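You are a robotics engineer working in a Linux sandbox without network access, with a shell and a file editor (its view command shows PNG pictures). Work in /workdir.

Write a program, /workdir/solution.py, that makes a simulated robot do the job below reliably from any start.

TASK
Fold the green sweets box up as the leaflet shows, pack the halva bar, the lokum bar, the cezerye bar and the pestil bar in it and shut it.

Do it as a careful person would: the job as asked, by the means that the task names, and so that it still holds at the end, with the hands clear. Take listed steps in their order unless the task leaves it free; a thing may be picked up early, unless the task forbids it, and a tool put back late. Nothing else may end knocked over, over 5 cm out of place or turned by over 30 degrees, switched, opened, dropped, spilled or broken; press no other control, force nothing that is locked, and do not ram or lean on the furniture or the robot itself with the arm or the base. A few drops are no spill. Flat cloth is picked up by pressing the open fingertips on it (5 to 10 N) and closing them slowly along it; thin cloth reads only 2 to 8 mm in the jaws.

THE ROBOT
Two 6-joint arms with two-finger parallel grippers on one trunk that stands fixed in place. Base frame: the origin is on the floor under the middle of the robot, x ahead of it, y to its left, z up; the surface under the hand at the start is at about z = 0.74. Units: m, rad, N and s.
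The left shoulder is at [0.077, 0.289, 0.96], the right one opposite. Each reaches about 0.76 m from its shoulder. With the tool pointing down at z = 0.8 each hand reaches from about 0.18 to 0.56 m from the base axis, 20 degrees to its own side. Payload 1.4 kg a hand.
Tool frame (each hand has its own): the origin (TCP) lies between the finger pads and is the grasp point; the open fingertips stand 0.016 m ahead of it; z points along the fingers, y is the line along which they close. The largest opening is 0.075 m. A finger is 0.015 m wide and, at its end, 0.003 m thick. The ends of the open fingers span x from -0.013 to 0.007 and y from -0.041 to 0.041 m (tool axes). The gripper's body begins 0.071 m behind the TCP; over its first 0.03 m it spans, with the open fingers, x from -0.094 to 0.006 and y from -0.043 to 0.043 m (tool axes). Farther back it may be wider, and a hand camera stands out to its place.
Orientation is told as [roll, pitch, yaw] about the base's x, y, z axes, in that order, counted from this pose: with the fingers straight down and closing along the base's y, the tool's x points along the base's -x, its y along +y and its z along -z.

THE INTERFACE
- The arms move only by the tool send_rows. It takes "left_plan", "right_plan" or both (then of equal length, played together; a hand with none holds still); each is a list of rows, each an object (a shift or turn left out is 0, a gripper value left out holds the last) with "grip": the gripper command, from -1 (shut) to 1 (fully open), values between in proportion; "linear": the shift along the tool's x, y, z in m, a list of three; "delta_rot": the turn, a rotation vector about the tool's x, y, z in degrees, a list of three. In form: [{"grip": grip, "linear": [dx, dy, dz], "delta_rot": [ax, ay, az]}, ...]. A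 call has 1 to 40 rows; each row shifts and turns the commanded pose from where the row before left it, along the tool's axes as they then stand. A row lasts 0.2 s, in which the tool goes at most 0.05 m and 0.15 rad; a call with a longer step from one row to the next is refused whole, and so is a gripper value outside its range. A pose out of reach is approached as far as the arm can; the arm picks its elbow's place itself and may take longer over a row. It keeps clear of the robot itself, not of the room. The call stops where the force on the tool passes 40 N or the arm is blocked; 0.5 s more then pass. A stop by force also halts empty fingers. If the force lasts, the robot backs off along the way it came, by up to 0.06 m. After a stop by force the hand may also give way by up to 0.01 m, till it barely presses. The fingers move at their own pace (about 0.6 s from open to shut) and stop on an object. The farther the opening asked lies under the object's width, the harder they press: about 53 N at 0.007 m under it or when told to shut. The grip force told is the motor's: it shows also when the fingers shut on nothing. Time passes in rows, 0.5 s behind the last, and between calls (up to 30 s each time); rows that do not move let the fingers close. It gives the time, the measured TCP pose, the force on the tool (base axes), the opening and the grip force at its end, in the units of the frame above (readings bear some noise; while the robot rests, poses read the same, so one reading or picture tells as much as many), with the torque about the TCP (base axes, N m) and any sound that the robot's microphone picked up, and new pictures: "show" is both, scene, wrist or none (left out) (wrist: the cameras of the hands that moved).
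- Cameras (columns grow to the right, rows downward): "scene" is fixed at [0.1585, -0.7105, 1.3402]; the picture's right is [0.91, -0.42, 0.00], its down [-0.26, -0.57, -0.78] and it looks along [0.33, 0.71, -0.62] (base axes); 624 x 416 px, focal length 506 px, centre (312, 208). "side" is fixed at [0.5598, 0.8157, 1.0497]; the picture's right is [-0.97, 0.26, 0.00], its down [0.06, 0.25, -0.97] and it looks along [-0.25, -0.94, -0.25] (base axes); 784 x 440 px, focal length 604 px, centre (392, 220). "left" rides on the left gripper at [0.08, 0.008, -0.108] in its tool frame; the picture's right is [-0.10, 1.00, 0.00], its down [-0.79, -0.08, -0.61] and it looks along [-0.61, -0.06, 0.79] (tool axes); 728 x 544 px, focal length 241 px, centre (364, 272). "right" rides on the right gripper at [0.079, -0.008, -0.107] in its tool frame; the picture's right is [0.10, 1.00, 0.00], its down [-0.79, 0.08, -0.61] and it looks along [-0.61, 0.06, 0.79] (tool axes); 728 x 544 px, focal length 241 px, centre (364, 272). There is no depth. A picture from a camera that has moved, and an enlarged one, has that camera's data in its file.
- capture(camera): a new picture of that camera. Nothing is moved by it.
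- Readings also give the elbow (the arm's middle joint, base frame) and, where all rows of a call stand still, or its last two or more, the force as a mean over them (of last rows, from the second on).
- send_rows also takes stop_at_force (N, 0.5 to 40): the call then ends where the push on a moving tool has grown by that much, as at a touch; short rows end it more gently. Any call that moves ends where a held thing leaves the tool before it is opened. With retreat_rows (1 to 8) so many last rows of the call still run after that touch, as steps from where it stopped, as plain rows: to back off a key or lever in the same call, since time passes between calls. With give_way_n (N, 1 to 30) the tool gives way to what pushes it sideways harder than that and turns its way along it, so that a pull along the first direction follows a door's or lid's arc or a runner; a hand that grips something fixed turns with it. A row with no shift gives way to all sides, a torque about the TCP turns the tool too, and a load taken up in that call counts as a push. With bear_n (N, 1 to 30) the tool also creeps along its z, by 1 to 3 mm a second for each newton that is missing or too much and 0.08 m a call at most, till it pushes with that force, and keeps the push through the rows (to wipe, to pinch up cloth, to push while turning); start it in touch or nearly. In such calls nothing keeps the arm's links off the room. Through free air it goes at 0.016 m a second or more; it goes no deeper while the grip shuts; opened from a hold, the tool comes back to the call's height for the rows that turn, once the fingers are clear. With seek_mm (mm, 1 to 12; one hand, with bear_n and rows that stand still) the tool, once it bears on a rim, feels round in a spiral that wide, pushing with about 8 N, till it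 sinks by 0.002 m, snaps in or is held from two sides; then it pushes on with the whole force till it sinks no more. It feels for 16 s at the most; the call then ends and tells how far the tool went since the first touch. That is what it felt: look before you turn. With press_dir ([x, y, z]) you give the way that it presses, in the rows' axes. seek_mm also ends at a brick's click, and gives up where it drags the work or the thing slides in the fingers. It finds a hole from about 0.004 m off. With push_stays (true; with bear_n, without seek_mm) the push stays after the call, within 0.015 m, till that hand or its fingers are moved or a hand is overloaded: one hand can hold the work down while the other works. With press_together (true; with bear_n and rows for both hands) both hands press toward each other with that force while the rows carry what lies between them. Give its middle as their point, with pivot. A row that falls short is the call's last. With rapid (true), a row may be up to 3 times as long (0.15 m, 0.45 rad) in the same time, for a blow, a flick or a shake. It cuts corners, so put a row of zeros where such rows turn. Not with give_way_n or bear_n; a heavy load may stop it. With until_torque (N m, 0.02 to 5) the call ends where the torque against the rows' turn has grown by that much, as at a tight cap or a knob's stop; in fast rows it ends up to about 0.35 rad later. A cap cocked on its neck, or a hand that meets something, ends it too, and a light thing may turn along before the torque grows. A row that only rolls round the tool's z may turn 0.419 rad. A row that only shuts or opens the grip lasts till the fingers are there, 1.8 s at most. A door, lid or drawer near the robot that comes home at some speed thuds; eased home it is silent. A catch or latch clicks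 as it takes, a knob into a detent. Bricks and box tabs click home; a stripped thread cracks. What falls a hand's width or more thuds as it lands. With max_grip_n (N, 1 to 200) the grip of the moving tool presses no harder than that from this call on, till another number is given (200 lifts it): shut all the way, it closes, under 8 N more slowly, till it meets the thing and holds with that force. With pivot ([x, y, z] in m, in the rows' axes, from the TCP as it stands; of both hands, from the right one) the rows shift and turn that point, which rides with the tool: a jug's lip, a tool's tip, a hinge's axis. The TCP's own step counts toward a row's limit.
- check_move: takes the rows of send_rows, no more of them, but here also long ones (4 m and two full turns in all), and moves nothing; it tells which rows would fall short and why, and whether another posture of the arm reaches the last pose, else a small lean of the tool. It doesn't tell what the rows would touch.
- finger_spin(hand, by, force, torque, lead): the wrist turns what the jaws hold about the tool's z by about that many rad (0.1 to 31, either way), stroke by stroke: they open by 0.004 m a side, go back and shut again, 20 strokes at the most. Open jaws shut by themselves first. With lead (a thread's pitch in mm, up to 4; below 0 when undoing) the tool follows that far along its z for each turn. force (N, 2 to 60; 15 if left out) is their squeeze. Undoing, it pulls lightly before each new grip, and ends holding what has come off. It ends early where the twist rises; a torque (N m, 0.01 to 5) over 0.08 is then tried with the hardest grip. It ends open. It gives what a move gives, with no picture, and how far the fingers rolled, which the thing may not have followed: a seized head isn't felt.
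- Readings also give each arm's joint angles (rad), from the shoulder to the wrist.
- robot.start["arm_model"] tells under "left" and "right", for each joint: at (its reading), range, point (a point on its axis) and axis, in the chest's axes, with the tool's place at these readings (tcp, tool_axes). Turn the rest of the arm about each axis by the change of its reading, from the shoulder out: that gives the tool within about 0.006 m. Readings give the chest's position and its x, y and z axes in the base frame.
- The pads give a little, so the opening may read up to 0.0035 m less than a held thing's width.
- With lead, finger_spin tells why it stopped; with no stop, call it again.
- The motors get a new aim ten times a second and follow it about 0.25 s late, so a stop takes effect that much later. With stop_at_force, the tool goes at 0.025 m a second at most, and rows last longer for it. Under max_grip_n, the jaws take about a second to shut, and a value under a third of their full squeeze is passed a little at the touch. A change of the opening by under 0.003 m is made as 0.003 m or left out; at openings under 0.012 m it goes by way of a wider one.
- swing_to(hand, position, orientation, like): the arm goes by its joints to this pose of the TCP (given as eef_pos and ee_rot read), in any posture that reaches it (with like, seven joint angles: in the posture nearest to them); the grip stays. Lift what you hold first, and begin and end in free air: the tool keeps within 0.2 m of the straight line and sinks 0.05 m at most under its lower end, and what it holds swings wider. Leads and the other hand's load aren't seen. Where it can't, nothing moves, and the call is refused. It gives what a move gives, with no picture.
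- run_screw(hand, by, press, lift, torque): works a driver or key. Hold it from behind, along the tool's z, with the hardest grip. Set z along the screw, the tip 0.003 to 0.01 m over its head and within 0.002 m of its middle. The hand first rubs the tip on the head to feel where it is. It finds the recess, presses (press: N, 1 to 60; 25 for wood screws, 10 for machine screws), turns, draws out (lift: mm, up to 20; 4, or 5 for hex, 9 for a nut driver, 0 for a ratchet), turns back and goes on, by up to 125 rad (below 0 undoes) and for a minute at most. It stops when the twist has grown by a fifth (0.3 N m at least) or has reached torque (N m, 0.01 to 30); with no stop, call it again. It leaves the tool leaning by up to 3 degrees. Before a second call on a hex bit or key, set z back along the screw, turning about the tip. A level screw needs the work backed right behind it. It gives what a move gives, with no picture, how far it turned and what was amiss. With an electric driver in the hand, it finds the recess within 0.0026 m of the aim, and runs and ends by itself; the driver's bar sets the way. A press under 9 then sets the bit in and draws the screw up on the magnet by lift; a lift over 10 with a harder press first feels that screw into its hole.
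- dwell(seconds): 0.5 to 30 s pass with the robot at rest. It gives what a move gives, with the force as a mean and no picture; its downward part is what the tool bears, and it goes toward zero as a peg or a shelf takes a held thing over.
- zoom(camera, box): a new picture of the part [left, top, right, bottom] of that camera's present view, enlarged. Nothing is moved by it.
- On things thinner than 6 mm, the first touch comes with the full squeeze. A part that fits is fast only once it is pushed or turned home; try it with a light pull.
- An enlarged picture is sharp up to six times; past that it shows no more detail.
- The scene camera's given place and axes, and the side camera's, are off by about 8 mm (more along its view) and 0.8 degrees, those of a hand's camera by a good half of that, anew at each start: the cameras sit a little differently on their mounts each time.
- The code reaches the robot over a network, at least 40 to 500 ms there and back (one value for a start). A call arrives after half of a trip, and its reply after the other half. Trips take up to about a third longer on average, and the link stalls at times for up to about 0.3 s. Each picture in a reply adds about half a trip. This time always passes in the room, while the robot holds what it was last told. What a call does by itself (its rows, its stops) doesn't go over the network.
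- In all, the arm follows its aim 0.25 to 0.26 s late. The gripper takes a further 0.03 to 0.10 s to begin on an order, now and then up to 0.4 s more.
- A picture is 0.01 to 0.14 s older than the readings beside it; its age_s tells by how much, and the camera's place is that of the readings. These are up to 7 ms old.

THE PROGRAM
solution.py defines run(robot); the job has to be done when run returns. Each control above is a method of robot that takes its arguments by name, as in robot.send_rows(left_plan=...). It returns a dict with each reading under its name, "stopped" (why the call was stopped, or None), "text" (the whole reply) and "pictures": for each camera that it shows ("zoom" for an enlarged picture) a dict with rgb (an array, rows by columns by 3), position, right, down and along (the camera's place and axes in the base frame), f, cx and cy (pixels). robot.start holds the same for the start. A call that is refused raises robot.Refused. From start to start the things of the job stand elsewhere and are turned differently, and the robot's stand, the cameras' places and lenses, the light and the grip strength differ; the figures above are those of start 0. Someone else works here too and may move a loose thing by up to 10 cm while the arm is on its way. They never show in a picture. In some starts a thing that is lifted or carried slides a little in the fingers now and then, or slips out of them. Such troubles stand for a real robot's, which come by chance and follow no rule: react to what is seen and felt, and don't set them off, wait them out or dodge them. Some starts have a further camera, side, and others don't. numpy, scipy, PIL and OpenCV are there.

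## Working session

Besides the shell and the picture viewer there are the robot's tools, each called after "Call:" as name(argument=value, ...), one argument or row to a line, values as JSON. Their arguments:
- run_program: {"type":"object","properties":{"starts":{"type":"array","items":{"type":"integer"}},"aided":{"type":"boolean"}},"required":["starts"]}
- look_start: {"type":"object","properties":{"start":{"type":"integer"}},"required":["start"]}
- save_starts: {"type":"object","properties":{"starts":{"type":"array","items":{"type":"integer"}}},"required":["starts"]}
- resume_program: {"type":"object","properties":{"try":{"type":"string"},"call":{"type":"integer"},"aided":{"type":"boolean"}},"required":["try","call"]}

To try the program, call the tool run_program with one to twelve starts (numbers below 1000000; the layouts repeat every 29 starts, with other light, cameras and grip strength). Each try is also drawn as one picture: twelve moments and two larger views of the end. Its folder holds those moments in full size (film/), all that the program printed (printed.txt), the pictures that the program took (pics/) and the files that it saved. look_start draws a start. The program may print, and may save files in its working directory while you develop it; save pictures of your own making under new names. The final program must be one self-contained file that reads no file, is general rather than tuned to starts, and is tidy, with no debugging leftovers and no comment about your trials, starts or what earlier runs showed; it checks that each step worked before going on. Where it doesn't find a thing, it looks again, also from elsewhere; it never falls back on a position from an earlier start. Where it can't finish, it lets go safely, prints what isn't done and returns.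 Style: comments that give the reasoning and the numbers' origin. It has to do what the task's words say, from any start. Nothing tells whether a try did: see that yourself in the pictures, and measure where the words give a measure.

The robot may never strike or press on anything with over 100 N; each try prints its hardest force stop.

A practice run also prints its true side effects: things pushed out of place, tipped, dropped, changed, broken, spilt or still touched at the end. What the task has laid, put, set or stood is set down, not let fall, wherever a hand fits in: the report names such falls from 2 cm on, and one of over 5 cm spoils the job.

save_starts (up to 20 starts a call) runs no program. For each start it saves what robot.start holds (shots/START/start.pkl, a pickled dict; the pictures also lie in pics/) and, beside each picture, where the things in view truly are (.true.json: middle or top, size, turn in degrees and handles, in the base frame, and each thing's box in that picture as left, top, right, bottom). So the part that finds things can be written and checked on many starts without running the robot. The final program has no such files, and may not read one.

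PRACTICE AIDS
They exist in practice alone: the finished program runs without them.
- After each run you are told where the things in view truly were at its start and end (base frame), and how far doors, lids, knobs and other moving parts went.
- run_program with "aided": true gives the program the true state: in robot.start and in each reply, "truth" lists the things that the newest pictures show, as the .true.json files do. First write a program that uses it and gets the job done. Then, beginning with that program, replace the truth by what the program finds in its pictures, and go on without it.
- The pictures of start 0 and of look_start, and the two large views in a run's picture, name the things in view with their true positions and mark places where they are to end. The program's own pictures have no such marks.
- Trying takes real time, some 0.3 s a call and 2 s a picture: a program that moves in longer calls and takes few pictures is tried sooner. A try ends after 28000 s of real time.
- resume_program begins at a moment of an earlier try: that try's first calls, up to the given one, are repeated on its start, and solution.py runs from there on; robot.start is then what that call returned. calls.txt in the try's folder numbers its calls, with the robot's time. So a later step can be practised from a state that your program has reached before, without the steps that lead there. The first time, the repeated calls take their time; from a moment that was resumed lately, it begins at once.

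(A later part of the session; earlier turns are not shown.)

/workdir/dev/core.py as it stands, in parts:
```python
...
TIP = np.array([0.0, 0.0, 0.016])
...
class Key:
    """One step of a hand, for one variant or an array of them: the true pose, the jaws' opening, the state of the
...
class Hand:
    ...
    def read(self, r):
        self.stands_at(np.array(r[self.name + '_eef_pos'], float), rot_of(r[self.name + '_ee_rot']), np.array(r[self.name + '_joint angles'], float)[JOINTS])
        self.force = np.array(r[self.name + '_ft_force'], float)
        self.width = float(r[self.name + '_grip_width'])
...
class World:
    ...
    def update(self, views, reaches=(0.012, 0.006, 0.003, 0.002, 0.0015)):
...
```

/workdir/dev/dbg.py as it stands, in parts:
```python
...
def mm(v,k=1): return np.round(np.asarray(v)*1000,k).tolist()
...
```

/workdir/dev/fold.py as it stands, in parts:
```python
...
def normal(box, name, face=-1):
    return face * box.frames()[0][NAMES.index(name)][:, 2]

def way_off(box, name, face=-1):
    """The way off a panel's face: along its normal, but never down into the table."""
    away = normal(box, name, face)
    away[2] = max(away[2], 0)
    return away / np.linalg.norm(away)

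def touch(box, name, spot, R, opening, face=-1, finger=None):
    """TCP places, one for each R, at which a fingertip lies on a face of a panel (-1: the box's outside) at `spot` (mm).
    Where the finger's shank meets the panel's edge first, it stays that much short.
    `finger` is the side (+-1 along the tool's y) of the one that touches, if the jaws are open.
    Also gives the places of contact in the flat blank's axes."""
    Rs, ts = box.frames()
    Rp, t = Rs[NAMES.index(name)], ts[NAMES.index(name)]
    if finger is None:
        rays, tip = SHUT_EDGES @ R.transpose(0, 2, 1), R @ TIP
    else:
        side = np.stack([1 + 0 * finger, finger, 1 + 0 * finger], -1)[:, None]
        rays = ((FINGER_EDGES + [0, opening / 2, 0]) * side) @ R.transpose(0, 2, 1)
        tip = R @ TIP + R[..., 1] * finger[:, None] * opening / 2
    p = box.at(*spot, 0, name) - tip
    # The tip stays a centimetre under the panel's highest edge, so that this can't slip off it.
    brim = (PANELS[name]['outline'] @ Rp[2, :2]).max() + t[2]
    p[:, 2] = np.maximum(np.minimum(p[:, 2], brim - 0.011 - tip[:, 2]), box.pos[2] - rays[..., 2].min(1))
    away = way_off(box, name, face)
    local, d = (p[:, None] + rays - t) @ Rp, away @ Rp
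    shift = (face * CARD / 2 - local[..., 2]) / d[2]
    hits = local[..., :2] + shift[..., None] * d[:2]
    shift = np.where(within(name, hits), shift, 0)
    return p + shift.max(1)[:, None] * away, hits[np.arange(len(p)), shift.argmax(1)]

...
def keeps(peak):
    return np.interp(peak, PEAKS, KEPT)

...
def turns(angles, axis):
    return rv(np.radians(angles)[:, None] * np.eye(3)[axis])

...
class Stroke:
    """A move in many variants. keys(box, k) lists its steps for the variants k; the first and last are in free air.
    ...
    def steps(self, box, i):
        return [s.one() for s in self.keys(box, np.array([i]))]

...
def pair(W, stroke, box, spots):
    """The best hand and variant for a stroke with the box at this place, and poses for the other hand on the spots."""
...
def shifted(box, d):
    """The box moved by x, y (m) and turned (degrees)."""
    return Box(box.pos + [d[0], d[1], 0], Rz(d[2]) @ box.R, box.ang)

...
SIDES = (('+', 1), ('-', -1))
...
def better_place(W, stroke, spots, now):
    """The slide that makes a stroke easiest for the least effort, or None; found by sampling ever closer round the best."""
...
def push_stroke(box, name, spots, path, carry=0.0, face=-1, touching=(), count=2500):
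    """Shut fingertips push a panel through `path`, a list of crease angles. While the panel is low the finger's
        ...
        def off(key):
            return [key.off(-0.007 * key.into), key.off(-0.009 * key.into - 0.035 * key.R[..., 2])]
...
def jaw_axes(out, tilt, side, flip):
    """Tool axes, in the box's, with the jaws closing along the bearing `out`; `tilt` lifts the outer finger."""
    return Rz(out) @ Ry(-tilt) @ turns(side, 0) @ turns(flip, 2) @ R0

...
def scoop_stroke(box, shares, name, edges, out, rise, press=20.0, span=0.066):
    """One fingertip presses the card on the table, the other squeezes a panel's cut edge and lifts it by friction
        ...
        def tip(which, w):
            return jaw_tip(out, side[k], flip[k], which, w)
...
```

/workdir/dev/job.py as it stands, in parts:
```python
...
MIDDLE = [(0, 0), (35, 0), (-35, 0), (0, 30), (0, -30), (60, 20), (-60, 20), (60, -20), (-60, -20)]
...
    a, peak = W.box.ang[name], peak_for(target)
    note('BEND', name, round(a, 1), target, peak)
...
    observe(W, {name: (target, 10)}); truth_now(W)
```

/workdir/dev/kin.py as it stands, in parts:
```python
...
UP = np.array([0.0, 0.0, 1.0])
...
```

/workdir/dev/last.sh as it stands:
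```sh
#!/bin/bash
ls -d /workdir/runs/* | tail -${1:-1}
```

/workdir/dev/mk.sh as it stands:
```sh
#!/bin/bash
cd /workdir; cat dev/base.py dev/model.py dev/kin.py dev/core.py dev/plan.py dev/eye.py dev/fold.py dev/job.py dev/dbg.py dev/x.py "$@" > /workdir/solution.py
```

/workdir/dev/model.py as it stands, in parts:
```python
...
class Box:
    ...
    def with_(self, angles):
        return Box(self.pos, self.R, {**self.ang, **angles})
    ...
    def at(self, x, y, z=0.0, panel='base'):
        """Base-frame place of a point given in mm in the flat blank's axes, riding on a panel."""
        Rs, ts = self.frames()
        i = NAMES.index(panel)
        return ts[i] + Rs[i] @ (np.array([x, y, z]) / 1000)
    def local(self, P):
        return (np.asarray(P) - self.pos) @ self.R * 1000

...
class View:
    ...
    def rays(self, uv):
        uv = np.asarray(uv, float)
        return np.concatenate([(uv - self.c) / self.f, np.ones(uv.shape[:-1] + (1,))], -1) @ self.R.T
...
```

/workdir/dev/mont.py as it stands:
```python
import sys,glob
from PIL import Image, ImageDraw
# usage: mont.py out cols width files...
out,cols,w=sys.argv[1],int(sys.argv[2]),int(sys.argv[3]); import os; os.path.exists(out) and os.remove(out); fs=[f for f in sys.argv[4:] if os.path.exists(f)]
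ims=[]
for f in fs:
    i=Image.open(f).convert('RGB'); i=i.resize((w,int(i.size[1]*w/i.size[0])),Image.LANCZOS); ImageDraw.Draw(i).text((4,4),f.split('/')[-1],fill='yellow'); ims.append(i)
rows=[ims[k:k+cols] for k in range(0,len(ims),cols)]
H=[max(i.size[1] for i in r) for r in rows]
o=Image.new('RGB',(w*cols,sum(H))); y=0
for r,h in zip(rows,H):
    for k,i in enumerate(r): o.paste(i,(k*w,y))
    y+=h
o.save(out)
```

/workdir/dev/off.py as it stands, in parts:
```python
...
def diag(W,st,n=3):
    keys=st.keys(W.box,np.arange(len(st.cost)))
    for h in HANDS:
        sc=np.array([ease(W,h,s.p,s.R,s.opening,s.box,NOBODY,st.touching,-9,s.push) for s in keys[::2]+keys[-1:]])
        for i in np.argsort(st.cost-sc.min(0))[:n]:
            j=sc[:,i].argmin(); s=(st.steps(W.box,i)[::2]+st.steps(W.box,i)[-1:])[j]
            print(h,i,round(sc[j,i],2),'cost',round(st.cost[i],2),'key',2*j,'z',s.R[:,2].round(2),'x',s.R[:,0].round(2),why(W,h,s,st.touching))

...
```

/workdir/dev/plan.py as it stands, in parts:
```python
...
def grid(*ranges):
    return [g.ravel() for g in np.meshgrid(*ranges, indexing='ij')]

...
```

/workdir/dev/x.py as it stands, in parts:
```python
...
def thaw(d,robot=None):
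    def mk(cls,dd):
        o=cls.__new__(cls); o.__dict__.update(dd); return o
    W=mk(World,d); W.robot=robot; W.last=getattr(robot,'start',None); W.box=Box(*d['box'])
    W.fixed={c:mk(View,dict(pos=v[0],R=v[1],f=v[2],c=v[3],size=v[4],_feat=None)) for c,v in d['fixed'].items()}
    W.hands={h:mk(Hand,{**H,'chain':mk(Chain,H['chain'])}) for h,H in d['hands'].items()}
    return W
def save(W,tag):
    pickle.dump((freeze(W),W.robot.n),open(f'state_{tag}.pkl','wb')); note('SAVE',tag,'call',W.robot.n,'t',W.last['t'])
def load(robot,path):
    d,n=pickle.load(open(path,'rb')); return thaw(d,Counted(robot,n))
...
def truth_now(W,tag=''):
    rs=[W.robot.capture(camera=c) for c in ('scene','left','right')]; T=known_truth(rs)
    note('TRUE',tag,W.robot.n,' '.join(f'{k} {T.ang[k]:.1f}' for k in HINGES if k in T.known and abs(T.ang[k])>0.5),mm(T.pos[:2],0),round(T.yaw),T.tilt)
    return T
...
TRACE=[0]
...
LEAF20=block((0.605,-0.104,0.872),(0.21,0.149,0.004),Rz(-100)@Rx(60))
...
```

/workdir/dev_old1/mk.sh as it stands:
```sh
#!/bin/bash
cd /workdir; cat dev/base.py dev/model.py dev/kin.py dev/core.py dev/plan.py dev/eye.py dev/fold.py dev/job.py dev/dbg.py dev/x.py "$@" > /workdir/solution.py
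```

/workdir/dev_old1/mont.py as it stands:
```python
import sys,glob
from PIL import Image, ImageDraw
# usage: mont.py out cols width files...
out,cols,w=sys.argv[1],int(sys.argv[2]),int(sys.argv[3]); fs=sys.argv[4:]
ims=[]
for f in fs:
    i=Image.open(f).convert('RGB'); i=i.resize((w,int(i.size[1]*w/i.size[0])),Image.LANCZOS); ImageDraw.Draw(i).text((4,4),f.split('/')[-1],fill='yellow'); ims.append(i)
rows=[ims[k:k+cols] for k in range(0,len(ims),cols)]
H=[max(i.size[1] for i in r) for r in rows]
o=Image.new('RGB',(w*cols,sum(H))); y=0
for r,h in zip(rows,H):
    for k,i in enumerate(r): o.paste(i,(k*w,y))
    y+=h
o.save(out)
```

```bash
cd /workdir; cat dev/job.py dev/x.py dev/dbg.py dev/e25.py dev/eye.py; cat dev/lg.sh dev/off.py
```

```text
# ---------------------------------------------------------------- folding
def perform(W, stroke, spots=(), may_slide=True, **options):
    h, i = get_ready(W, stroke, spots, may_slide)
    W.loosen(0.002, 1)
    look(W, [h]); sync(W)
    steps = stroke.steps(W.box, i)
    go = (lambda keys: trace(W, h, keys, every=TRACE[0], **options)) if TRACE[0] else lambda keys: move(W, h, keys, **options)
    go(steps[:2])
    settle(W, h, steps[1])
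    for resists, keys in itertools.groupby(steps[2:], lambda s: s.into is not None):
        drive(W, h, keys) if resists else go(list(keys))
    return h

def observe(W, guesses):
    for n, (a, sd) in guesses.items():
        W.unsure(n, a, sd)
    W.loosen(0.004, 1.5)
    look(W, [*HANDS, *W.fixed]); sync(W)
    note('  now', ' '.join(f'{k} {v:.1f}' for k, v in W.box.ang.items() if abs(v) > 1))

MIDDLE = [(0, 0), (35, 0), (-35, 0), (0, 30), (0, -30), (60, 20), (-60, 20), (60, -20), (-60, -20)]
def scoop(W, shares, name, edges, out, squeeze=10):
    for _ in range(4):
        if W.box.local(W.box.at(*edges[0], 0, name))[2] > 7.5:
            return
        note('SCOOP', name)
        perform(W, scoop_stroke(W.box, shares, name, edges, out, 36), max_grip_n=squeeze)
        observe(W, {n: (keeps(W.box.ang[n] + 30 * share), 6) for n, share in shares.items()})
    raise Trouble('would not lift')

def bend(W, name, spots, target, holds, carry=4.0):
    a, peak = W.box.ang[name], peak_for(target)
    note('BEND', name, round(a, 1), target, peak)
    path = [*np.linspace(a, peak, int((peak - a) / 8) + 2), peak, peak, *np.linspace(peak, target - 3, 4)[1:]]
    perform(W, push_stroke(W.box, name, spots, [{name: x} for x in path], carry), holds)
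    observe(W, {name: (target, 10)}); truth_now(W)
class Counted:
    def __init__(s,r,n=0): s.r,s.n,s.start,s.Refused=r,n,r.start,r.Refused
    def __getattr__(s,k):
        def f(**kw):
            s.n+=1; return getattr(s.r,k)(**kw)
        return f
def freeze(W):
    d={k:v for k,v in W.__dict__.items() if k not in('robot','hands','fixed','box','last')}
    d['box']=(W.box.pos,W.box.R,W.box.ang); d['fixed']={c:(v.pos,v.R,v.f,v.c,v.size) for c,v in W.fixed.items()}
    d['hands']={h:{**H.__dict__,'chain':H.chain.__dict__} for h,H in W.hands.items()}
    return d
def thaw(d,robot=None):
    def mk(cls,dd):
        o=cls.__new__(cls); o.__dict__.update(dd); return o
    W=mk(World,d); W.robot=robot; W.last=getattr(robot,'start',None); W.box=Box(*d['box'])
    W.fixed={c:mk(View,dict(pos=v[0],R=v[1],f=v[2],c=v[3],size=v[4],_feat=None)) for c,v in d['fixed'].items()}
    W.hands={h:mk(Hand,{**H,'chain':mk(Chain,H['chain'])}) for h,H in d['hands'].items()}
    return W
def save(W,tag):
    pickle.dump((freeze(W),W.robot.n),open(f'state_{tag}.pkl','wb')); note('SAVE',tag,'call',W.robot.n,'t',W.last['t'])
def load(robot,path):
    d,n=pickle.load(open(path,'rb')); return thaw(d,Counted(robot,n))
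def known_truth(replies):
    T=None; kn=set()
    for r in replies:
        if 'truth' in r:
            try: T=true_box(r['truth'],T); kn|=set(T.known)
            except KeyError: pass
    if T is not None: T.known=kn
    return T
def look(W,cams,reaches=(0.012,0.006,0.003,0.002,0.0015),tag=None):
    rs=[]; ns=[]
    for c in cams:
        rs.append(W.robot.capture(camera=c)); ns.append((c,W.robot.n))
    T=known_truth(rs)
    pickle.dump((freeze(W),ns,reaches,None if T is None else (T.pos,T.R,{k:T.ang[k] for k in T.known})),open(f'look_{ns[0][1]:04d}.pkl','wb'))
    views=[W.place_view(c,r['pictures'][c]) for c,r in zip(cams,rs)]
    info=W.update(views,reaches); b=W.box
    if T is None: note('look',ns[0][1],cams,info['all'],mm(b.pos),round(b.yaw,1),{k:round(v) for k,v in b.ang.items() if abs(v)>1.5})
    else: note('look',ns[0][1],*cams,info['all'],'off',mm(b.pos-T.pos,0),round(b.yaw-T.yaw),' '.join(f'{k} {b.ang[k]:.0f}/{T.ang[k]:.0f}' for k in HINGES if k in T.known and abs(b.ang[k]-T.ang[k])>2))
    W.true=None if T is None else {k:T.ang[k] for k in T.known}
    return info
def setup(robot):
    W=World(Counted(robot)); T=true_box(robot.start['truth']); W.box=Box(T.pos,T.R,T.ang)
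    for h,H in W.hands.items():
        eye,m=find_eye(H,W.robot.zoom(camera=h,box=[250,200,480,372])['pictures']['zoom'])
        H.eye=(eye,H.eye[1])
    aid_things(W,robot.start['truth'])
    views=[W.place_view(c,p) for c,p in robot.start['pictures'].items()]
    W.update(views,(0.03,0.02,0.012,0.006,0.003,0.002,0.0015))
    return W
def truth_now(W,tag=''):
    rs=[W.robot.capture(camera=c) for c in ('scene','left','right')]; T=known_truth(rs)
    note('TRUE',tag,W.robot.n,' '.join(f'{k} {T.ang[k]:.1f}' for k in HINGES if k in T.known and abs(T.ang[k])>0.5),mm(T.pos[:2],0),round(T.yaw),T.tilt)
    return T
def sync(W):
    if W.true:
        for k,v in W.true.items():
            if abs(W.box.ang[k]-v)>2: W.unsure(k,v,1.0)
NS=[0]
def trace(W,h,keys,every=1,**options):
    H=W.hands[h]
    for n in range(0,len(keys),every):
        ok=move(W,h,keys[n:n+every],**options); G=W.last[h+'_grip_force']
        r=W.robot.zoom(camera=h,box=[164,120,564,420]); cv2.imwrite(f's_{NS[0]:03d}.png',r['pictures']['zoom']['rgb'][:,:,::-1]); NS[0]+=1
        T=known_truth([r]); p,R=H.true(); pa,Ra=H.true(H.aim)
        tips=[np.round(W.box.local(p+R@(TIP+[0,s*H.width/2,0])),1).tolist() for s in(-1,1)]
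        note('   s',NS[0]-1,'tips',*tips,'w',mm(H.width),mm(H.opening,0),'G',G,'lag',np.round((pa+Ra@TIP-p-R@TIP)@W.box.R*1000).tolist(),np.round(np.degrees(lg(Ra@R.T))@W.box.R).tolist(),'push',np.round(H.push[:3]@W.box.R).tolist(),'F',np.round(-H.force@W.box.R).tolist(),
             '' if T is None else ' '.join(f'{k} {T.ang[k]:.0f}' for k in HINGES if k in T.known and abs(T.ang[k]-W.box.ang[k])>1)+f' box {mm((T.pos-W.box.pos)[:2]@W.box.R[:2,:2],0)} {T.tilt}')
        if not ok: break
    return ok
TRACE=[0]
def load_look(robot,path,n):
    return thaw(pickle.load(open(path,'rb'))[0],Counted(robot,n))
def run(robot):
    try: run2(robot)
    except Exception:
        import traceback; note(''.join(l for l in traceback.format_exc().splitlines(True) if '^^' not in l)[-500:])
LEAF20=block((0.605,-0.104,0.872),(0.21,0.149,0.004),Rz(-100)@Rx(60))

def aid_things(W,truth):
    pts=[W.box.at(*(1000*p),0,n)[:2] for n in NAMES for p in PANELS[n]['outline']]
    for t in truth:
        if t['name'].endswith(' bar'):
            W.things[t['name'][:-4]]=block(t['centre'],(0.0425,0.016,0.0095),Rz(t['yaw'])); pts.append(t['centre'][:2])
    W.things['leaflet']=LEAF20
    m,R,half=W.things['leaflet']; pts+=[(m+R@[s*half[0],0,0])[:2] for s in(-1,1)]
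    W.table=cv2.convexHull(np.array(pts,np.float32))
TRUE={'front wall':'front','wall top':'top','inner wall':'inner','back wall':'back','lid':'lid','lid flap':'flap','left side':'side-','right side':'side+','left front ear':'fear-','right front ear':'fear+','left back ear':'bear-','right back ear':'bear+','left lid wing':'wing-','right lid wing':'wing+'}
def true_box(truth,prev=None):
    T={t['name']:t for t in truth}
    b=T['green sweets box']; ang=dict(prev.ang) if prev else {}
    for n,t in T.items():
        if n[17:] in TRUE: ang[TRUE[n[17:]]]=t['now']
    B=Box([*b['centre'][:2],0.7415],Rz(b['yaw']),ang); B.tilt=b.get('tilt'); B.z=b['centre'][2]
    B.known=[TRUE[n[17:]] for n in T if n[17:] in TRUE]
    return B
def draw(box,view,name=None,extra=None,up=1):
    im=cv2.resize(view.rgb[:,:,::-1].copy(),None,fx=up,fy=up,interpolation=cv2.INTER_CUBIC)
    e=visible_edges(box,view)
    off,w=find_edges(view,e,0.002)
    for uv,ww,o,sc in zip(e['uv'],w,off,e['scale']):
        cv2.circle(im,tuple(np.round(((uv+0.5)*up-0.5)*16).astype(int).tolist()),16,(0,255,255) if ww>0 and abs(o)<max(1,0.001*sc) else (0,0,255),-1,cv2.LINE_AA,4)
    for P in (extra if extra is not None else []):
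        uv=view.project(P)[0]; cv2.circle(im,tuple(np.round(((uv+0.5)*up-0.5)*16).astype(int).tolist()),32,(255,0,255),-1,cv2.LINE_AA,4)
    if name: cv2.imwrite(name,im)
    return im
def loadpic(f):
    import json
    p=json.load(open(f[:-4]+'.json')); p['rgb']=cv2.imread(f)[:,:,::-1].copy(); return p
LOG=open('log.txt','w')
def note(*a):
    print(*a,file=LOG,flush=True)
def mm(v,k=1): return np.round(np.asarray(v)*1000,k).tolist()
np.set_printoptions(suppress=True,linewidth=200)
def run2(robot):
    W=load(robot,'/workdir/runs/041_start20/state_side-.pkl'); TRACE[0]=1
    bend(W,'fear+',[(115,-100)],85,MIDDLE)

# ---------------------------------------------------------------- where each hand's camera sits
def _finger_outline():
    """Points (tool axes, y from the pad) round the end of a finger, as its own camera sees it."""
    line = np.array([(-18.5, 0, 0.2), (-9.1, 0, 10.2), (-5.3, 0, 15.5), (5.5, 0, 15.7), (6, 2.7, 15.3), (6, 6.9, -9.5), (6, 11, -19.5)]) / 1000
    parts = [(a + u * (b - a), b - a) for a, b, n in zip(line, line[1:], (6, 4, 8, 4, 16, 6)) for u in (np.arange(n) + 0.5) / n]
    return map(np.array, zip(*parts))
OUTLINE, OUTLINE_DIR = _finger_outline()

def pick(image, uv):
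    uv = uv.astype(np.float32)
    return cv2.remap(image, uv[..., 0], uv[..., 1], cv2.INTER_LINEAR, borderMode=cv2.BORDER_REPLICATE)

def find_eye(hand, pic):
    """The camera's place on the hand that makes both fingertips match the picture, and the worse tip's match (0 to 1)."""
    v = View(pic)
    v.pos, v.R = hand.eye
    rgb = cv2.GaussianBlur(v.rgb.astype(np.float32), (0, 0), 0.7)
    fingers = []
    for s in (-1, 1):
        P = (OUTLINE + [0, hand.width / 2, 0]) * [1, s, 1]
        t = v.project(P + 0.01 * OUTLINE_DIR * [1, s, 1])[0] - v.project(P)[0]
        inside = np.array([(-0.012, s * (hand.width / 2 + y), -0.025) for y in np.linspace(-0.004, 0.016, 15)])
        colours = pick(rgb, v.project(inside[None])[0])[0]
        d = np.log((rgb + 12) / (np.median(colours[np.argsort(np.ptp(colours, axis=1))[:7]], 0) + 12))
        # The finger is dark grey: whatever has a colour, or is much brighter, isn't finger.
        other_colour = np.tanh(3 * np.ptp(d, axis=2) + 0.7 * np.maximum(d.mean(2) - 0.2, 0))
        fingers.append((P, s * np.c_[t[:, 1], -t[:, 0]] / np.linalg.norm(t, axis=1, keepdims=True), other_colour))
    shift = np.zeros(3)
    for span, count in ((0.012, 19), (0.002, 9), (0.002, 9), (0.0005, 7)):
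        coarse = span > 0.01
        shifts = shift + (np.array(grid(*[np.linspace(-span, span, count)] * 3)).T * [1, 1, 2]) @ v.R.T
        gap = v.f * (0.009 if coarse else 0.003)
        scores = []
        for P, normal, image in fingers:
            uv = v.project(P - shifts[:, None])[0]
            step = pick(image if coarse else rgb, uv + gap * normal) - pick(image if coarse else rgb, uv - gap * normal)
            scores.append((step if coarse else np.sqrt(np.linalg.norm(step, axis=-1))).mean(1))
        k = np.argmax(scores[0] + scores[1])
        shift, match = shifts[k], min(s[k] for s in scores) if coarse else match
    return v.pos + shift, match
#!/bin/bash
cat ${1:-$(/workdir/dev/last.sh)}/log.txt | sed 's/\.0\b//g; s/, / /g' | sed "s,\] \[[^]]*\] w 0 0 G [^l]*lag,] lag," | cut -c1-${2:-175}
import os,sys,pickle
os.makedirs('/tmp/off',exist_ok=True); _cwd=os.getcwd(); os.chdir('/tmp/off')
exec(''.join(open('/workdir/dev/'+f).read() for f in('base.py','model.py','kin.py','core.py','plan.py','eye.py','fold.py','job.py','dbg.py','x.py')))
os.chdir(_cwd)
class Fake:
    def __init__(s,n): s.start=pickle.load(open(f'/workdir/shots/{n}/start.pkl','rb'))
def why(W,h,s,touching=(),mate=None):
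    """binding constraints for one key"""
    hand=W.hands[h]; out={}
    depth=np.r_[TIP[2]-hand_balls(s.opening)[:,2],[1]*ARM_BALLS]; margin=np.clip(0.003+0.1*depth,0,0.012)
    for told in (0,1):
        p,R=hand.told(s.p[None],s.R[None],s.push[None]) if told else (s.p[None],s.R[None])
        q,room,j=hand.chain.ik(p,R); out['room%d'%told]=float(((room+0.02)/0.05 if told else (room-0.03)/0.2)[0]),int(np.argmin(np.minimum(q-hand.chain.lo,hand.chain.hi-q)))
        c,r=arm_balls(p,R,j,s.opening)
        g=np.where(depth>0.02+told,c[...,2]-r-TABLE-CARD,1)[0]/margin; out['table%d'%told]=g.min(),g.argmin()
        for name,b in (TRUNK if told else {**TRUNK,**W.things,**panel_blocks(s.box or W.box)}).items():
            counts=depth>0.045 if name in touching else depth<1 if name==h else True
            g=np.where(counts,block_gap(c,r,b)-(0.003 if told else -0.004*(name in TRUNK)),1)[0]/margin; out[name+str(told)]=g.min(),g.argmin()
    return ' '.join(f'{k}:{v[0]:.2f}#{v[1]}' for k,v in sorted(out.items(),key=lambda kv:kv[1][0])[:2])
def diag(W,st,n=3):
    keys=st.keys(W.box,np.arange(len(st.cost)))
    for h in HANDS:
        sc=np.array([ease(W,h,s.p,s.R,s.opening,s.box,NOBODY,st.touching,-9,s.push) for s in keys[::2]+keys[-1:]])
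        for i in np.argsort(st.cost-sc.min(0))[:n]:
            j=sc[:,i].argmin(); s=(st.steps(W.box,i)[::2]+st.steps(W.box,i)[-1:])[j]
            print(h,i,round(sc[j,i],2),'cost',round(st.cost[i],2),'key',2*j,'z',s.R[:,2].round(2),'x',s.R[:,0].round(2),why(W,h,s,st.touching))

import json,glob
def shot_truth(n): return sum([json.load(open(f))['things'] for f in glob.glob(f'/workdir/shots/{n}/pics/000_*.true.json')],[])
```

View /workdir/start0/pics/000_scene.png

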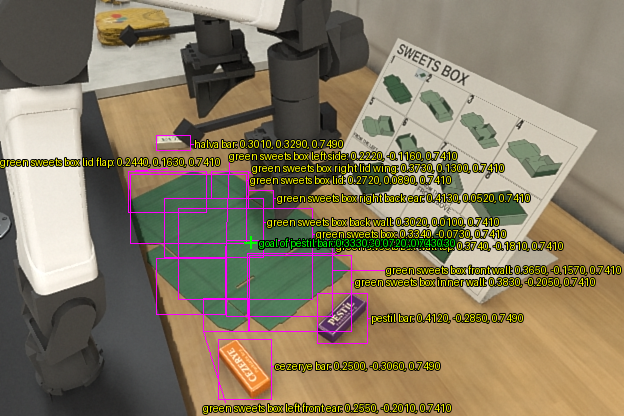

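```bash
cd /workdir; ls runs | tail -8; ls runs/042_start20 runs/042_start20/film | head -50; cat dev/e24.py dev/e21.py; cat /tmp/t.py
```

```text
035_start20
036_start20
037_start20
038_start20
039_start20
040_start20
041_start20
042_start20
runs/042_start20:
calls.txt
film
film.png
log.txt
look_0186.pkl
look_0189.pkl
look_0250.pkl
pics
printed.txt
s_000.png
s_001.png
s_002.png
s_003.png
s_004.png
s_005.png
s_006.png
s_007.png
s_008.png
s_009.png
s_010.png
s_011.png
s_012.png
s_013.png
s_014.png
s_015.png
s_016.png
s_017.png
s_018.png
s_019.png
s_020.png
s_021.png
s_022.png
s_023.png
s_024.png
s_025.png
s_026.png
s_027.png
solution.py

runs/042_start20/film:
00_36s.png
01_60s.png
02_71s.png
03_90s.png
04_106s.png
05_121s.png
06_142s.png
07_166s.png
08_199s.png
def run2(robot):
    W=load(robot,'/workdir/runs/037_start20/state_scooped+.pkl'); TRACE[0]=0
    for t,s in SIDES:
        n='side'+t
        scoop(W,{n:1},n,[(s*141.5,y) for y in(0,-25,25,-45,45)],90-90*s); save(W,'scooped'+t)
        bend(W,n,[(s*129,y) for y in(0,-35,35)],82,MIDDLE); save(W,n)
    for t,s in SIDES:
        bend(W,'fear'+t,[(s*115,-100)],85,MIDDLE)
        bend(W,'bear'+t,[(s*115,97)],85,MIDDLE); save(W,'ears'+t)
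def run2(robot):
    W=setup(robot); TRACE[0]=0
    for t,s in (('+',1),('-',-1)):
        n='side'+t
        scoop(W,{n:1},n,[(s*141.5,y) for y in(0,-25,25,-45,45)],90-90*s); save(W,'scooped'+t)
        bend(W,n,[(s*128,y) for y in(0,-35,35)],82,MIDDLE); save(W,n)
    for t,s in (('+',1),('-',-1)):
        bend(W,'fear'+t,[(s*115,-100)],85,MIDDLE)
        bend(W,'bear'+t,[(s*115,97)],85,MIDDLE); save(W,'ears'+t)
exec(open('/workdir/dev/off.py').read())
W=thaw(pickle.load(open('/workdir/runs/041_start20/state_side-.pkl','rb'))[0]); W.things['leaflet']=LEAF20
def show(st,n,spots=()):
    t=time.time(); w=pair(W,st,W.box,spots); print(n,round(w[0],2),w[1],round(time.time()-t,1),end=' ')
    if w[0]<0.55:
        t=time.time(); d=better_place(W,st,spots,w[0]); print('slide',d and np.round(d,3),round(time.time()-t,1),end=' ')
        if d: W.box=shifted(W.box,d); w=pair(W,st,W.box,spots); print('->',round(w[0],2),w[1],end='')
    ks=st.steps(W.box,w[2]); print(' cost',st.cost[w[2]].round(2),[(k.R[:,2].round(1),k.R[:,0].round(1)) for k in (ks[2],ks[-6])])
for t,s in SIDES:
  for n,sp in(('fear'+t,(s*113,-110)),('bear'+t,(s*113,105))):
    t0=time.time(); st=push_stroke(W.box,n,[sp],[{n:a} for a in[*np.linspace(0,139,13),120,100,80]],0); print(round(time.time()-t0,1),end=' ')
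    show(st,n,MIDDLE); W.box.ang[n]=85
```

```bash
cd /workdir; cat > dev/e26.py <<'E'
def run2(robot):
    W=load(robot,'/workdir/runs/041_start20/state_side-.pkl'); TRACE[0]=0; W.things['leaflet']=LEAF20
    for t,s in SIDES:
        bend(W,'fear'+t,[(s*113,-110)],85,MIDDLE,0); save(W,'fear'+t)
        bend(W,'bear'+t,[(s*113,105)],85,MIDDLE,0); save(W,'ears'+t)
E
dev/mk.sh dev/e26.py
```

```text
(no output)
```

Call:
resume_program(
  try="041_start20",
  call=181,
  aided=true,
)

```text
start 20: the program ran to its end; ended at 452 s after 195 calls; force stops 0; side effects: gb box is still touched; picture: runs/043_start20/film.png
truly, at the start (base frame, m): green sweets box middle [0.354, -0.071, 0.741], turned 0.0 degrees; halva bar middle [0.273, 0.258, 0.749], turned -1.0 degrees; green sweets box inside top [0.354, -0.069, 0.743], turned 0.0 degrees; lokum bar middle [0.446, 0.293, 0.749], turned 77.0 degrees; cezerye bar middle [0.25, -0.302, 0.749], turned -4.0 degrees; pestil bar middle [0.401, -0.289, 0.749], turned -174.0 degrees; green sweets box inner wall middle [0.354, -0.212, 0.741], turned to 0.0 degrees (shut 90.0, open 0.0); green sweets box wall top middle [0.354, -0.186, 0.741], turned to -0.0 degrees (shut 90.0, open 0.0); green sweets box front wall middle [0.354, -0.16, 0.741], turned to -0.0 degrees (shut 90.0, open 0.0); green sweets box left front ear middle [0.235, -0.163, 0.741], turned to -0.0 degrees (shut 90.0, open 0.0); green sweets box left lid wing middle [0.245, 0.105, 0.741], turned to 0.0 degrees (shut 90.0, open 0.0); green sweets box left back ear middle [0.235, 0.018, 0.741], turned to 0.0 degrees (shut 90.0, open 0.0); green sweets box lid middle [0.354, 0.102, 0.741], turned to -0.0 degrees (shut 90.0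, open 0.0); green sweets box back wall middle [0.354, 0.018, 0.741], turned to -0.0 degrees (shut 90.0, open 0.0); green sweets box right front ear middle [0.473, -0.163, 0.741], turned to -0.0 degrees (shut 90.0, open 0.0); green sweets box left side middle [0.235, -0.071, 0.741], turned to 0.0 degrees (shut 90.0, open 0.0)
truly, at the end (base frame, m): green sweets box middle [0.396, -0.058, 0.741], turned -16.0 degrees; halva bar middle [0.273, 0.258, 0.749], turned -1.0 degrees; green sweets box inside top [0.396, -0.057, 0.743], turned -16.0 degrees; lokum bar middle [0.446, 0.293, 0.749], turned 77.0 degrees; cezerye bar middle [0.25, -0.302, 0.749], turned -4.0 degrees; pestil bar middle [0.401, -0.289, 0.749], turned -174.0 degrees; green sweets box left back ear middle [0.336, 0.03, 0.771], turned to 76.7 degrees (shut 90.0, open 0.0); green sweets box right side middle [0.497, -0.087, 0.762], turned to 67.0 degrees (shut 90.0, open 0.0); green sweets box right back ear middle [0.493, -0.016, 0.772], turned to 79.2 degrees (shut 90.0, open 0.0); green sweets box right front ear middle [0.453, -0.147, 0.773], turned to 77.8 degrees (shut 90.0, open 0.0); green sweets box back wall middle [0.42, 0.027, 0.741], turned to 0.0 degrees (shut 90.0, open 0.0); green sweets box front wall middle [0.371, -0.144, 0.742], turned to 0.2 degrees (shut 90.0, open 0.0); green sweets box left side middle [0.295, -0.03, 0.763], turned to 69.3 degrees (shut 90.0, open 0.0); green sweets box left lid wing middle [0.339, 0.141, 0.742], turned to 0.3 degrees (shut 90.0, open 0.0); green sweets box wall top middle [0.364, -0.169, 0.742], turned to -0.0 degrees (shut 90.0, open 0.0); green sweets box lid middle [0.443, 0.108, 0.741], turned to -0.0 degrees (shut 90.0, open 0.0)
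truly, parts that move: green sweets box inner wall turns from 90 (shut) to 0 (open) degrees: 0 at the start, 0 to 0 on the way, -0 at the end; green sweets box wall top turns from 90 (shut) to 0 (open) degrees: -0 at the start, -0 to -0 on the way, -0 at the end; green sweets box front wall turns from 90 (shut) to 0 (open) degrees: -0 at the start, -0 to 0.3 on the way, 0.2 at the end; green sweets box left front ear turns from 90 (shut) to 0 (open) degrees: -0 at the start, -1.3 to 140.4 on the way, 78 at the end; green sweets box left lid wing turns from 90 (shut) to 0 (open) degrees: 0 at the start, 0 to 0.3 on the way, 0.3 at the end; green sweets box left back ear turns from 90 (shut) to 0 (open) degrees: 0 at the start, -1.3 to 138.2 on the way, 76.7 at the end; green sweets box lid turns from 90 (shut) to 0 (open) degrees: -0 at the start, -0 to 0.1 on the way, -0 at the end; green sweets box back wall turns from 90 (shut) to 0 (open) degrees: -0 at the start, -0.2 to 0.1 on the way, 0 at the end
```

```bash
cd /workdir; dev/lg.sh
```

```text
BEND fear+ -0.1 85 141.3
SLIDE -9 [ -0.019   0.016 -14.851]
READY right 63 1.19
look 187 right (220 248) off [3 -1 2] 0 
look 200 left right scene side (871 1192) off [4 -0 2] 0 
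READY right 2000 0.93
look 207 left (134 177) off [5 -0 1] 0 
look 210 right (171 218) off [4 -3 1] -1 
look 239 left right scene side (723 955) off [3 -1 1] 0 side+ 75/70
  now side+ 70.4 fear+ 77.2 side- 75.1
TRUE  245 side+ 70.4 fear+ 77.8 bear+ -1.1 side- 74.7 fear- -1.3 bear- -1.3 [395 -57] -16 0
SAVE fear+ call 245 t 302.1
BEND bear+ -0.1 85 141.3
READY left 1679 0.77
look 250 right (167 179) off [4 -0 1] -1 
look 253 left (134 175) off [1 0 1] 0 
look 283 left right scene side (684 861) off [3 -0 1] 0 side+ 70/67 bear+ 89/79
  now side+ 67 fear+ 77.5 bear+ 79.2 side- 75.1
TRUE  289 side+ 67 fear+ 77.8 bear+ 79.2 side- 74.7 fear- -1.2 [395 -57] -16 0
SAVE ears+ call 289 t 351.6
BEND fear- -0 85 141.3
READY right 442 0.95
look 294 left (116 139) off [4 -2 1] -1 
look 297 right (95 138) off [4 -1 1] 0 
look 327 left right scene side (591 777) off [4 -1 0] 0 side- 75/70
  now side+ 66.4 fear+ 77.7 bear+ 79 side- 70.2 fear- 76.9
TRUE  333 side+ 67 bear+ 79.2 side- 70.2 fear- 78 bear- -1.3 [395 -58] -16 0
SAVE fear- call 333 t 404.1
BEND bear- 0 85 141.3
READY left 1101 1.09
look 338 right (164 178) off [2 0 0] 0 
look 341 left (146 209) off [5 -2 0] -1 
look 370 left right scene side (701 851) off [3 -1 0] 0 bear- 82/77
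  now side+ 66.6 fear+ 77.6 bear+ 79.2 side- 69.4 fear- 76.6 bear- 76.7
TRUE  376 side+ 67 fear+ 77.8 bear+ 79.2 side- 69.3 bear- 76.7 [396 -58] -16 0
SAVE ears- call 376 t 451.4
```

```bash
cd /workdir; ls runs/043_start20/pics | tail -12; cd runs/043_start20/pics; python3 /workdir/dev/mont.py /tmp/m.png 2 700 $(ls *_scene.png | tail -1) $(ls *_side.png | tail -1) $(ls *_left.png | tail -1) $(ls *_right.png | tail -1)
```

```text
414_right.json
414_right.png
415_scene.json
415_scene.png
416_side.json
416_side.png
417_scene.json
417_scene.png
418_left.json
418_left.png
419_right.json
419_right.png
```

View /tmp/m.png

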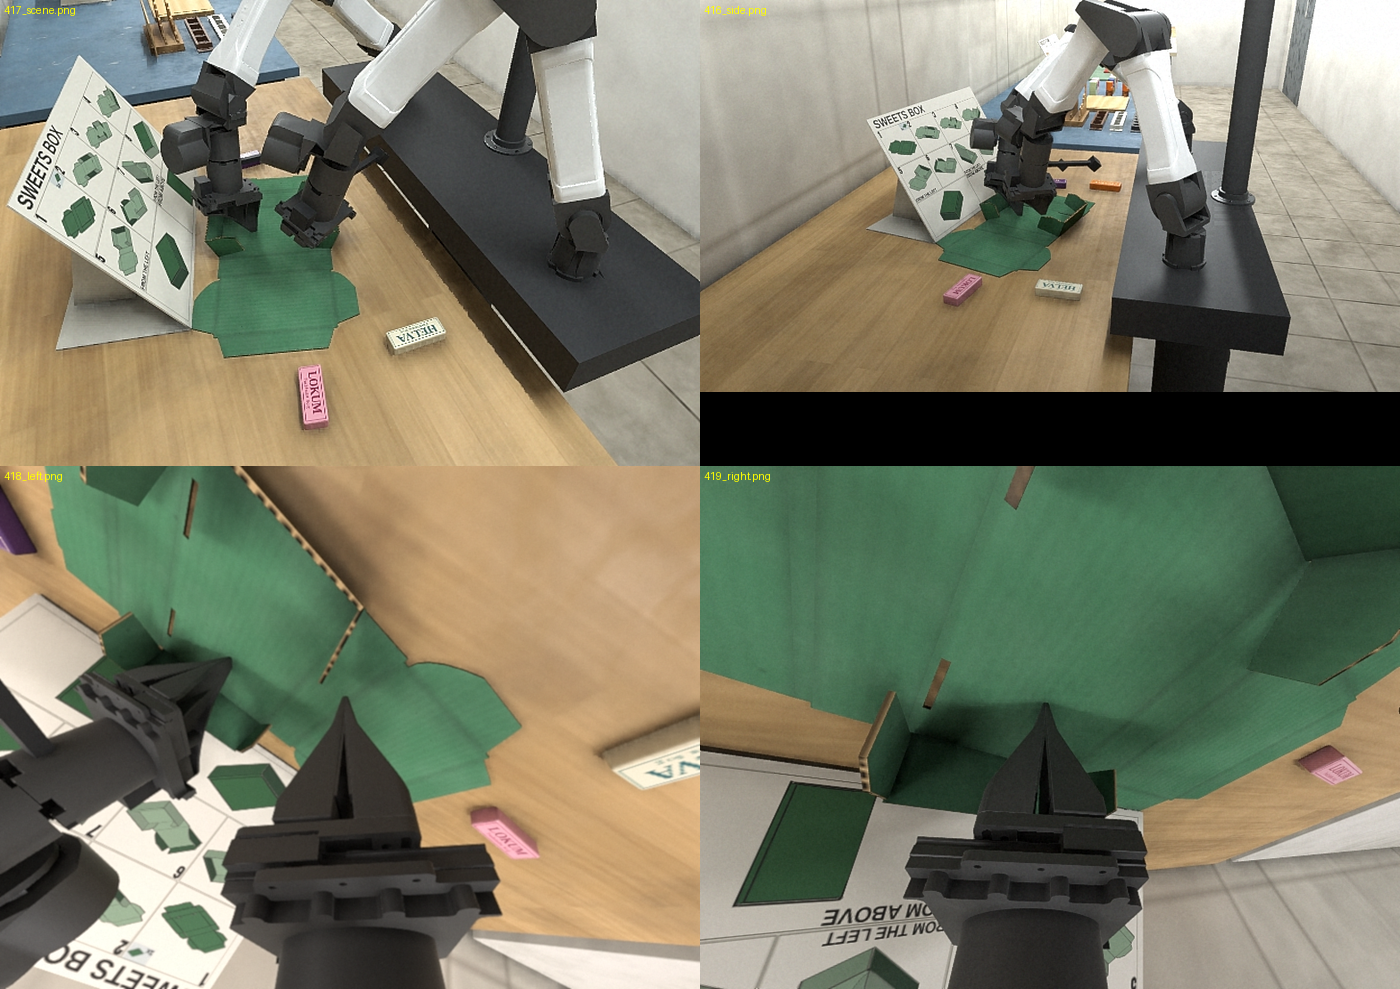

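```bash
cd /workdir; python3 - <<'E'
import re
s=open('dev/fold.py').read()
s=s.replace("""    p[:, 2] = np.maximum(np.minimum(p[:, 2], brim - 0.011 - tip[:, 2]), box.pos[2] - rays[..., 2].min(1))
    away = way_off(box, name, face)
""","""    away = way_off(box, name, face)
    p[:, 2] = np.maximum(np.minimum(p[:, 2], brim - 0.011 + 0.02 * away[2] - tip[:, 2]), box.pos[2] - rays[..., 2].min(1))
""")
s+='''
def roll_stroke(box, reach=24):
    """One finger of the open jaws pushes the inner wall over and down, `reach` mm from its crease; the other
    keeps the front wall upright, and in the end the two pinch the double wall."""
    x, side, flip, most = grid((0, -22, 22, -44, 44), np.arange(-40, 41, 10), (90, -90), (18, 28, 38))
    start = np.array([box.ang[n] for n in ROLL])
    curl = max(start[1] + start[2] + 20, 50)
    path = [*np.linspace(start, (91, 0.55 * curl, 0.45 * curl), 7)] + [(91, a / 2, a / 2) for a in np.linspace(curl, 180, 14)[1:]]
    def keys(box, k):
        out, inward = [], box.R[:, 1]
        for angles in path:
            b, over = box.with_(dict(zip(ROLL, angles))), angles[1] + angles[2]
            R = box.R @ turns(most[k] * min((180 - over) / 90, 1), 0) @ jaw_axes(90, 0, side[k], flip[k])
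            lead = np.sign(R[..., 1] @ inward)
            p = np.zeros((len(k), 3))
            for n in np.unique(x[k]):
                m = x[k] == n
                p[m] = touch(b, 'inner', (n, -118.3 - reach), R[m], 0.0, finger=lead[m])[0]
            # The other finger's tip stays in the plane of the upright front wall's outside.
            along = R[..., 1] * lead[:, None]
            gap = ((p + R @ TIP - box.at(0, -68.1)) @ inward / (along @ inward)).max() + 0.003 * np.clip((110 - over) / 40, 0, 1)
            w = max(gap, 0.016 if over < 90 else 0.0098)
            force = -normal(b, 'inner') * SPRING * 0.187 * (over / 2 - keeps(over / 2)) / reach * 1000
            hinge = np.cross(b.at(0, -118.3 - reach, 0, 'inner') - box.at(0, -66.6), force) @ box.R[:, 0]
            upright = max(SPRING * 0.193 * (angles[0] - start[0]) + hinge, 0) / (0.035 - 0.014 * np.clip((over - 90) / 60, 0, 1))
            key = Key(p - along * w / 2, R, w, b, [(force + upright * inward, TIP)])
            key.into = -normal(b, 'inner') * (over < 130) + inward * (over > 60) * 0.5
            key.into /= np.linalg.norm(key.into)
            out.append(key)
        first, last = out[0], out[-1]
        pinch = Key(last.p, last.R, last.opening, last.box, [(5 * inward - 6 * UP, TIP)], ask=0.0)
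        away = way_off(first.box, 'inner')
        return ([first.off(0.009 * away - 0.03 * first.R[..., 2]), first.off(0.007 * away)] + out + [pinch] * 6
                + [last.off(0), last.off(0, 0.03), last.off(-0.045 * last.R[..., 2], 0.03)])
    return Stroke(box, keys, 0.003 * np.abs(side) + 0.002 * np.abs(x) + 0.004 * np.abs(most - 28), ROLL + ('fear+', 'fear-'))
ROLL = ('front', 'top', 'inner')
SPRING = 0.0107    # N m for each metre of crease and each degree that it would spring back
'''
open('dev/fold.py','w').write(s)
s=open('dev/job.py').read()
s+='''
def raise_front(W):
    start = np.array([W.box.ang[n] for n in ROLL])
    def state(a):
        give = np.interp(a - start[0], (0, 12, 40, 92), (0, 11, 25, 36))
        return dict(zip(ROLL, (a, start[1] + 0.55 * give, start[2] + 0.45 * give)))
    path = [state(a) for a in (*np.linspace(start[0], 24, 7), *np.linspace(24, 94, 11)[1:], 94, 80, 65, 50)]
    path[-1] = dict(zip(ROLL, (45, start[1] + 5, start[2])))
    perform(W, push_stroke(W.box, 'inner', [(x, -134) for x in (0, 20, -20)], path, 4.0, touching=ROLL), MIDDLE)
    observe(W, {n: (path[-1][n], 8) for n in ROLL}); truth_now(W)
REAR = [(x, y) for y in (40, 55, 20) for x in (0, 35, -35)]
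'''
open('dev/job.py','w').write(s)
E
cat > dev/e27.py <<'E'
def run2(robot):
    W=load(robot,'/workdir/runs/043_start20/state_ears-.pkl'); TRACE[0]=0
    scoop(W,{'top':0.55,'inner':0.45},'inner',[(x,-159.9) for x in (0,15,-15)],-90); save(W,'scoopf'); truth_now(W)
    TRACE[0]=2
    raise_front(W); save(W,'front')
E
cat > /tmp/t.py <<'E'
exec(open('/workdir/dev/off.py').read())
W=thaw(pickle.load(open('/workdir/runs/043_start20/state_ears-.pkl','rb'))[0])
def show(st,n,spots=()):
    t=time.time(); w=pair(W,st,W.box,spots); print(n,round(w[0],2),w[1],round(time.time()-t,1),end=' ')
    if w[0]<0.55:
        t=time.time(); d=better_place(W,st,spots,w[0]); print('slide',d and np.round(d,3),round(time.time()-t,1),end=' ')
        if d: W.box=shifted(W.box,d); w=pair(W,st,W.box,spots); print('->',round(w[0],2),w[1],end='')
    if w[1] is None: diag(W,st); return
    ks=st.steps(W.box,w[2]); print(' cost',st.cost[w[2]].round(2),[(k.R[:,2].round(1),k.R[:,0].round(1)) for k in (ks[2],ks[-6])])
    return ks
def perform(W,st,spots=(),**k): return show(st,'p',spots)
observe=truth_now=lambda *a:0
show(scoop_stroke(W.box,{'top':0.55,'inner':0.45},'inner',[(x,-159.9) for x in (0,15,-15)],-90,36),'scoop')
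W.box.ang.update(top=7,inner=5); raise_front(W)
W.box.ang.update(front=47,top=12,inner=6)
for k in show(roll_stroke(W.box),'roll',REAR): print([round(k.box.ang[n]) for n in ROLL],W.box.local(k.p+k.R@TIP).round(),mm(k.opening,0),(k.push[:3]@W.box.R).round(1))
E
python3 /tmp/t.py
```

```text
scoop 1.02 right 0.1  cost 0.06 [(array([ 0.3, -0. , -1. ]), array([-0.9,  0.3, -0.3])), (array([ 0.2, -0.3, -0.9]), array([-0.9,  0.2, -0.3]))]
p 0.84 right 1.8  cost 0.29 [(array([ 0.3,  0.5, -0.9]), array([-1. ,  0.1, -0.2])), (array([ 0.1,  0. , -1. ]), array([-1. ,  0. , -0.1]))]
roll 1.07 right 1.0  cost 0.03 [(array([ 0.3,  0.4, -0.9]), array([-0.9,  0.4, -0.2])), (array([ 0.2, -0. , -1. ]), array([-0.9,  0.3, -0.2]))]
[47, 12, 6] [  -5. -148.   83.] 16.0 [0. 0. 0.]
[47, 12, 6] [  -0. -132.   57.] 16.0 [0. 0. 0.]
[47, 12, 6] [  -0. -125.   57.] 16.0 [0.  0.7 0.3]
[54, 15, 9] [  -0. -112.   63.] 16.0 [0.  1.  0.2]
[62, 17, 12] [   0. -100.   66.] 16.0 [ 0.   1.1 -0. ]
[69, 20, 14] [ -0. -88.  69.] 16.0 [ 0.   1.2 -0.3]
[76, 22, 17] [ -0. -76.  70.] 16.0 [ 0.   1.2 -0.6]
[84, 25, 20] [ -0. -64.  68.] 16.0 [ 0.   1.1 -0.9]
[91, 28, 22] [  0. -58.  62.] 28.0 [ 0.   1.  -1.1]
[91, 30, 30] [ -0. -57.  57.] 32.0 [ 0.   0.9 -1.4]
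[91, 35, 35] [  0. -55.  52.] 35.0 [-0.   0.8 -1.7]
[91, 40, 40] [  0. -54.  48.] 36.0 [-0.   0.8 -2. ]
[91, 45, 45] [  0. -53.  43.] 37.0 [ 0.   0.8 -2.2]
[91, 50, 50] [ -0. -53.  39.] 36.0 [-0.   0.9 -2.3]
[91, 55, 55] [  0. -53.  36.] 34.0 [ 0.   1.1 -2.3]
[91, 60, 60] [ -0. -53.  33.] 32.0 [ 0.   1.4 -2.3]
[91, 65, 65] [ -0. -54.  30.] 29.0 [ 0.   1.9 -2.1]
[91, 70, 70] [ -0. -55.  27.] 26.0 [ 0.   2.6 -1.9]
[91, 75, 75] [  0. -57.  25.] 22.0 [ 0.   3.5 -1.5]
[91, 80, 80] [  0. -59.  23.] 19.0 [ 0.   3.9 -1.1]
[91, 85, 85] [ -0. -61.  22.] 14.0 [ 0.   4.1 -0.5]
[91, 90, 90] [  0. -63.  21.] 11.0 [0.  4.3 0.1]
[91, 90, 90] [  0. -63.  21.] 11.0 [ 0.  5. -6.]
[91, 90, 90] [  0. -63.  21.] 11.0 [ 0.  5. -6.]
[91, 90, 90] [  0. -63.  21.] 11.0 [ 0.  5. -6.]
[91, 90, 90] [  0. -63.  21.] 11.0 [ 0.  5. -6.]
[91, 90, 90] [  0. -63.  21.] 11.0 [ 0.  5. -6.]
[91, 90, 90] [  0. -63.  21.] 11.0 [ 0.  5. -6.]
[91, 90, 90] [  0. -63.  21.] 11.0 [0. 0. 0.]
[91, 90, 90] [  0. -63.  21.] 30.0 [0. 0. 0.]
[91, 90, 90] [ -8. -63.  65.] 30.0 [0. 0. 0.]
```

```bash
cd /workdir; dev/mk.sh dev/e27.py
```

```text
(no output)
```

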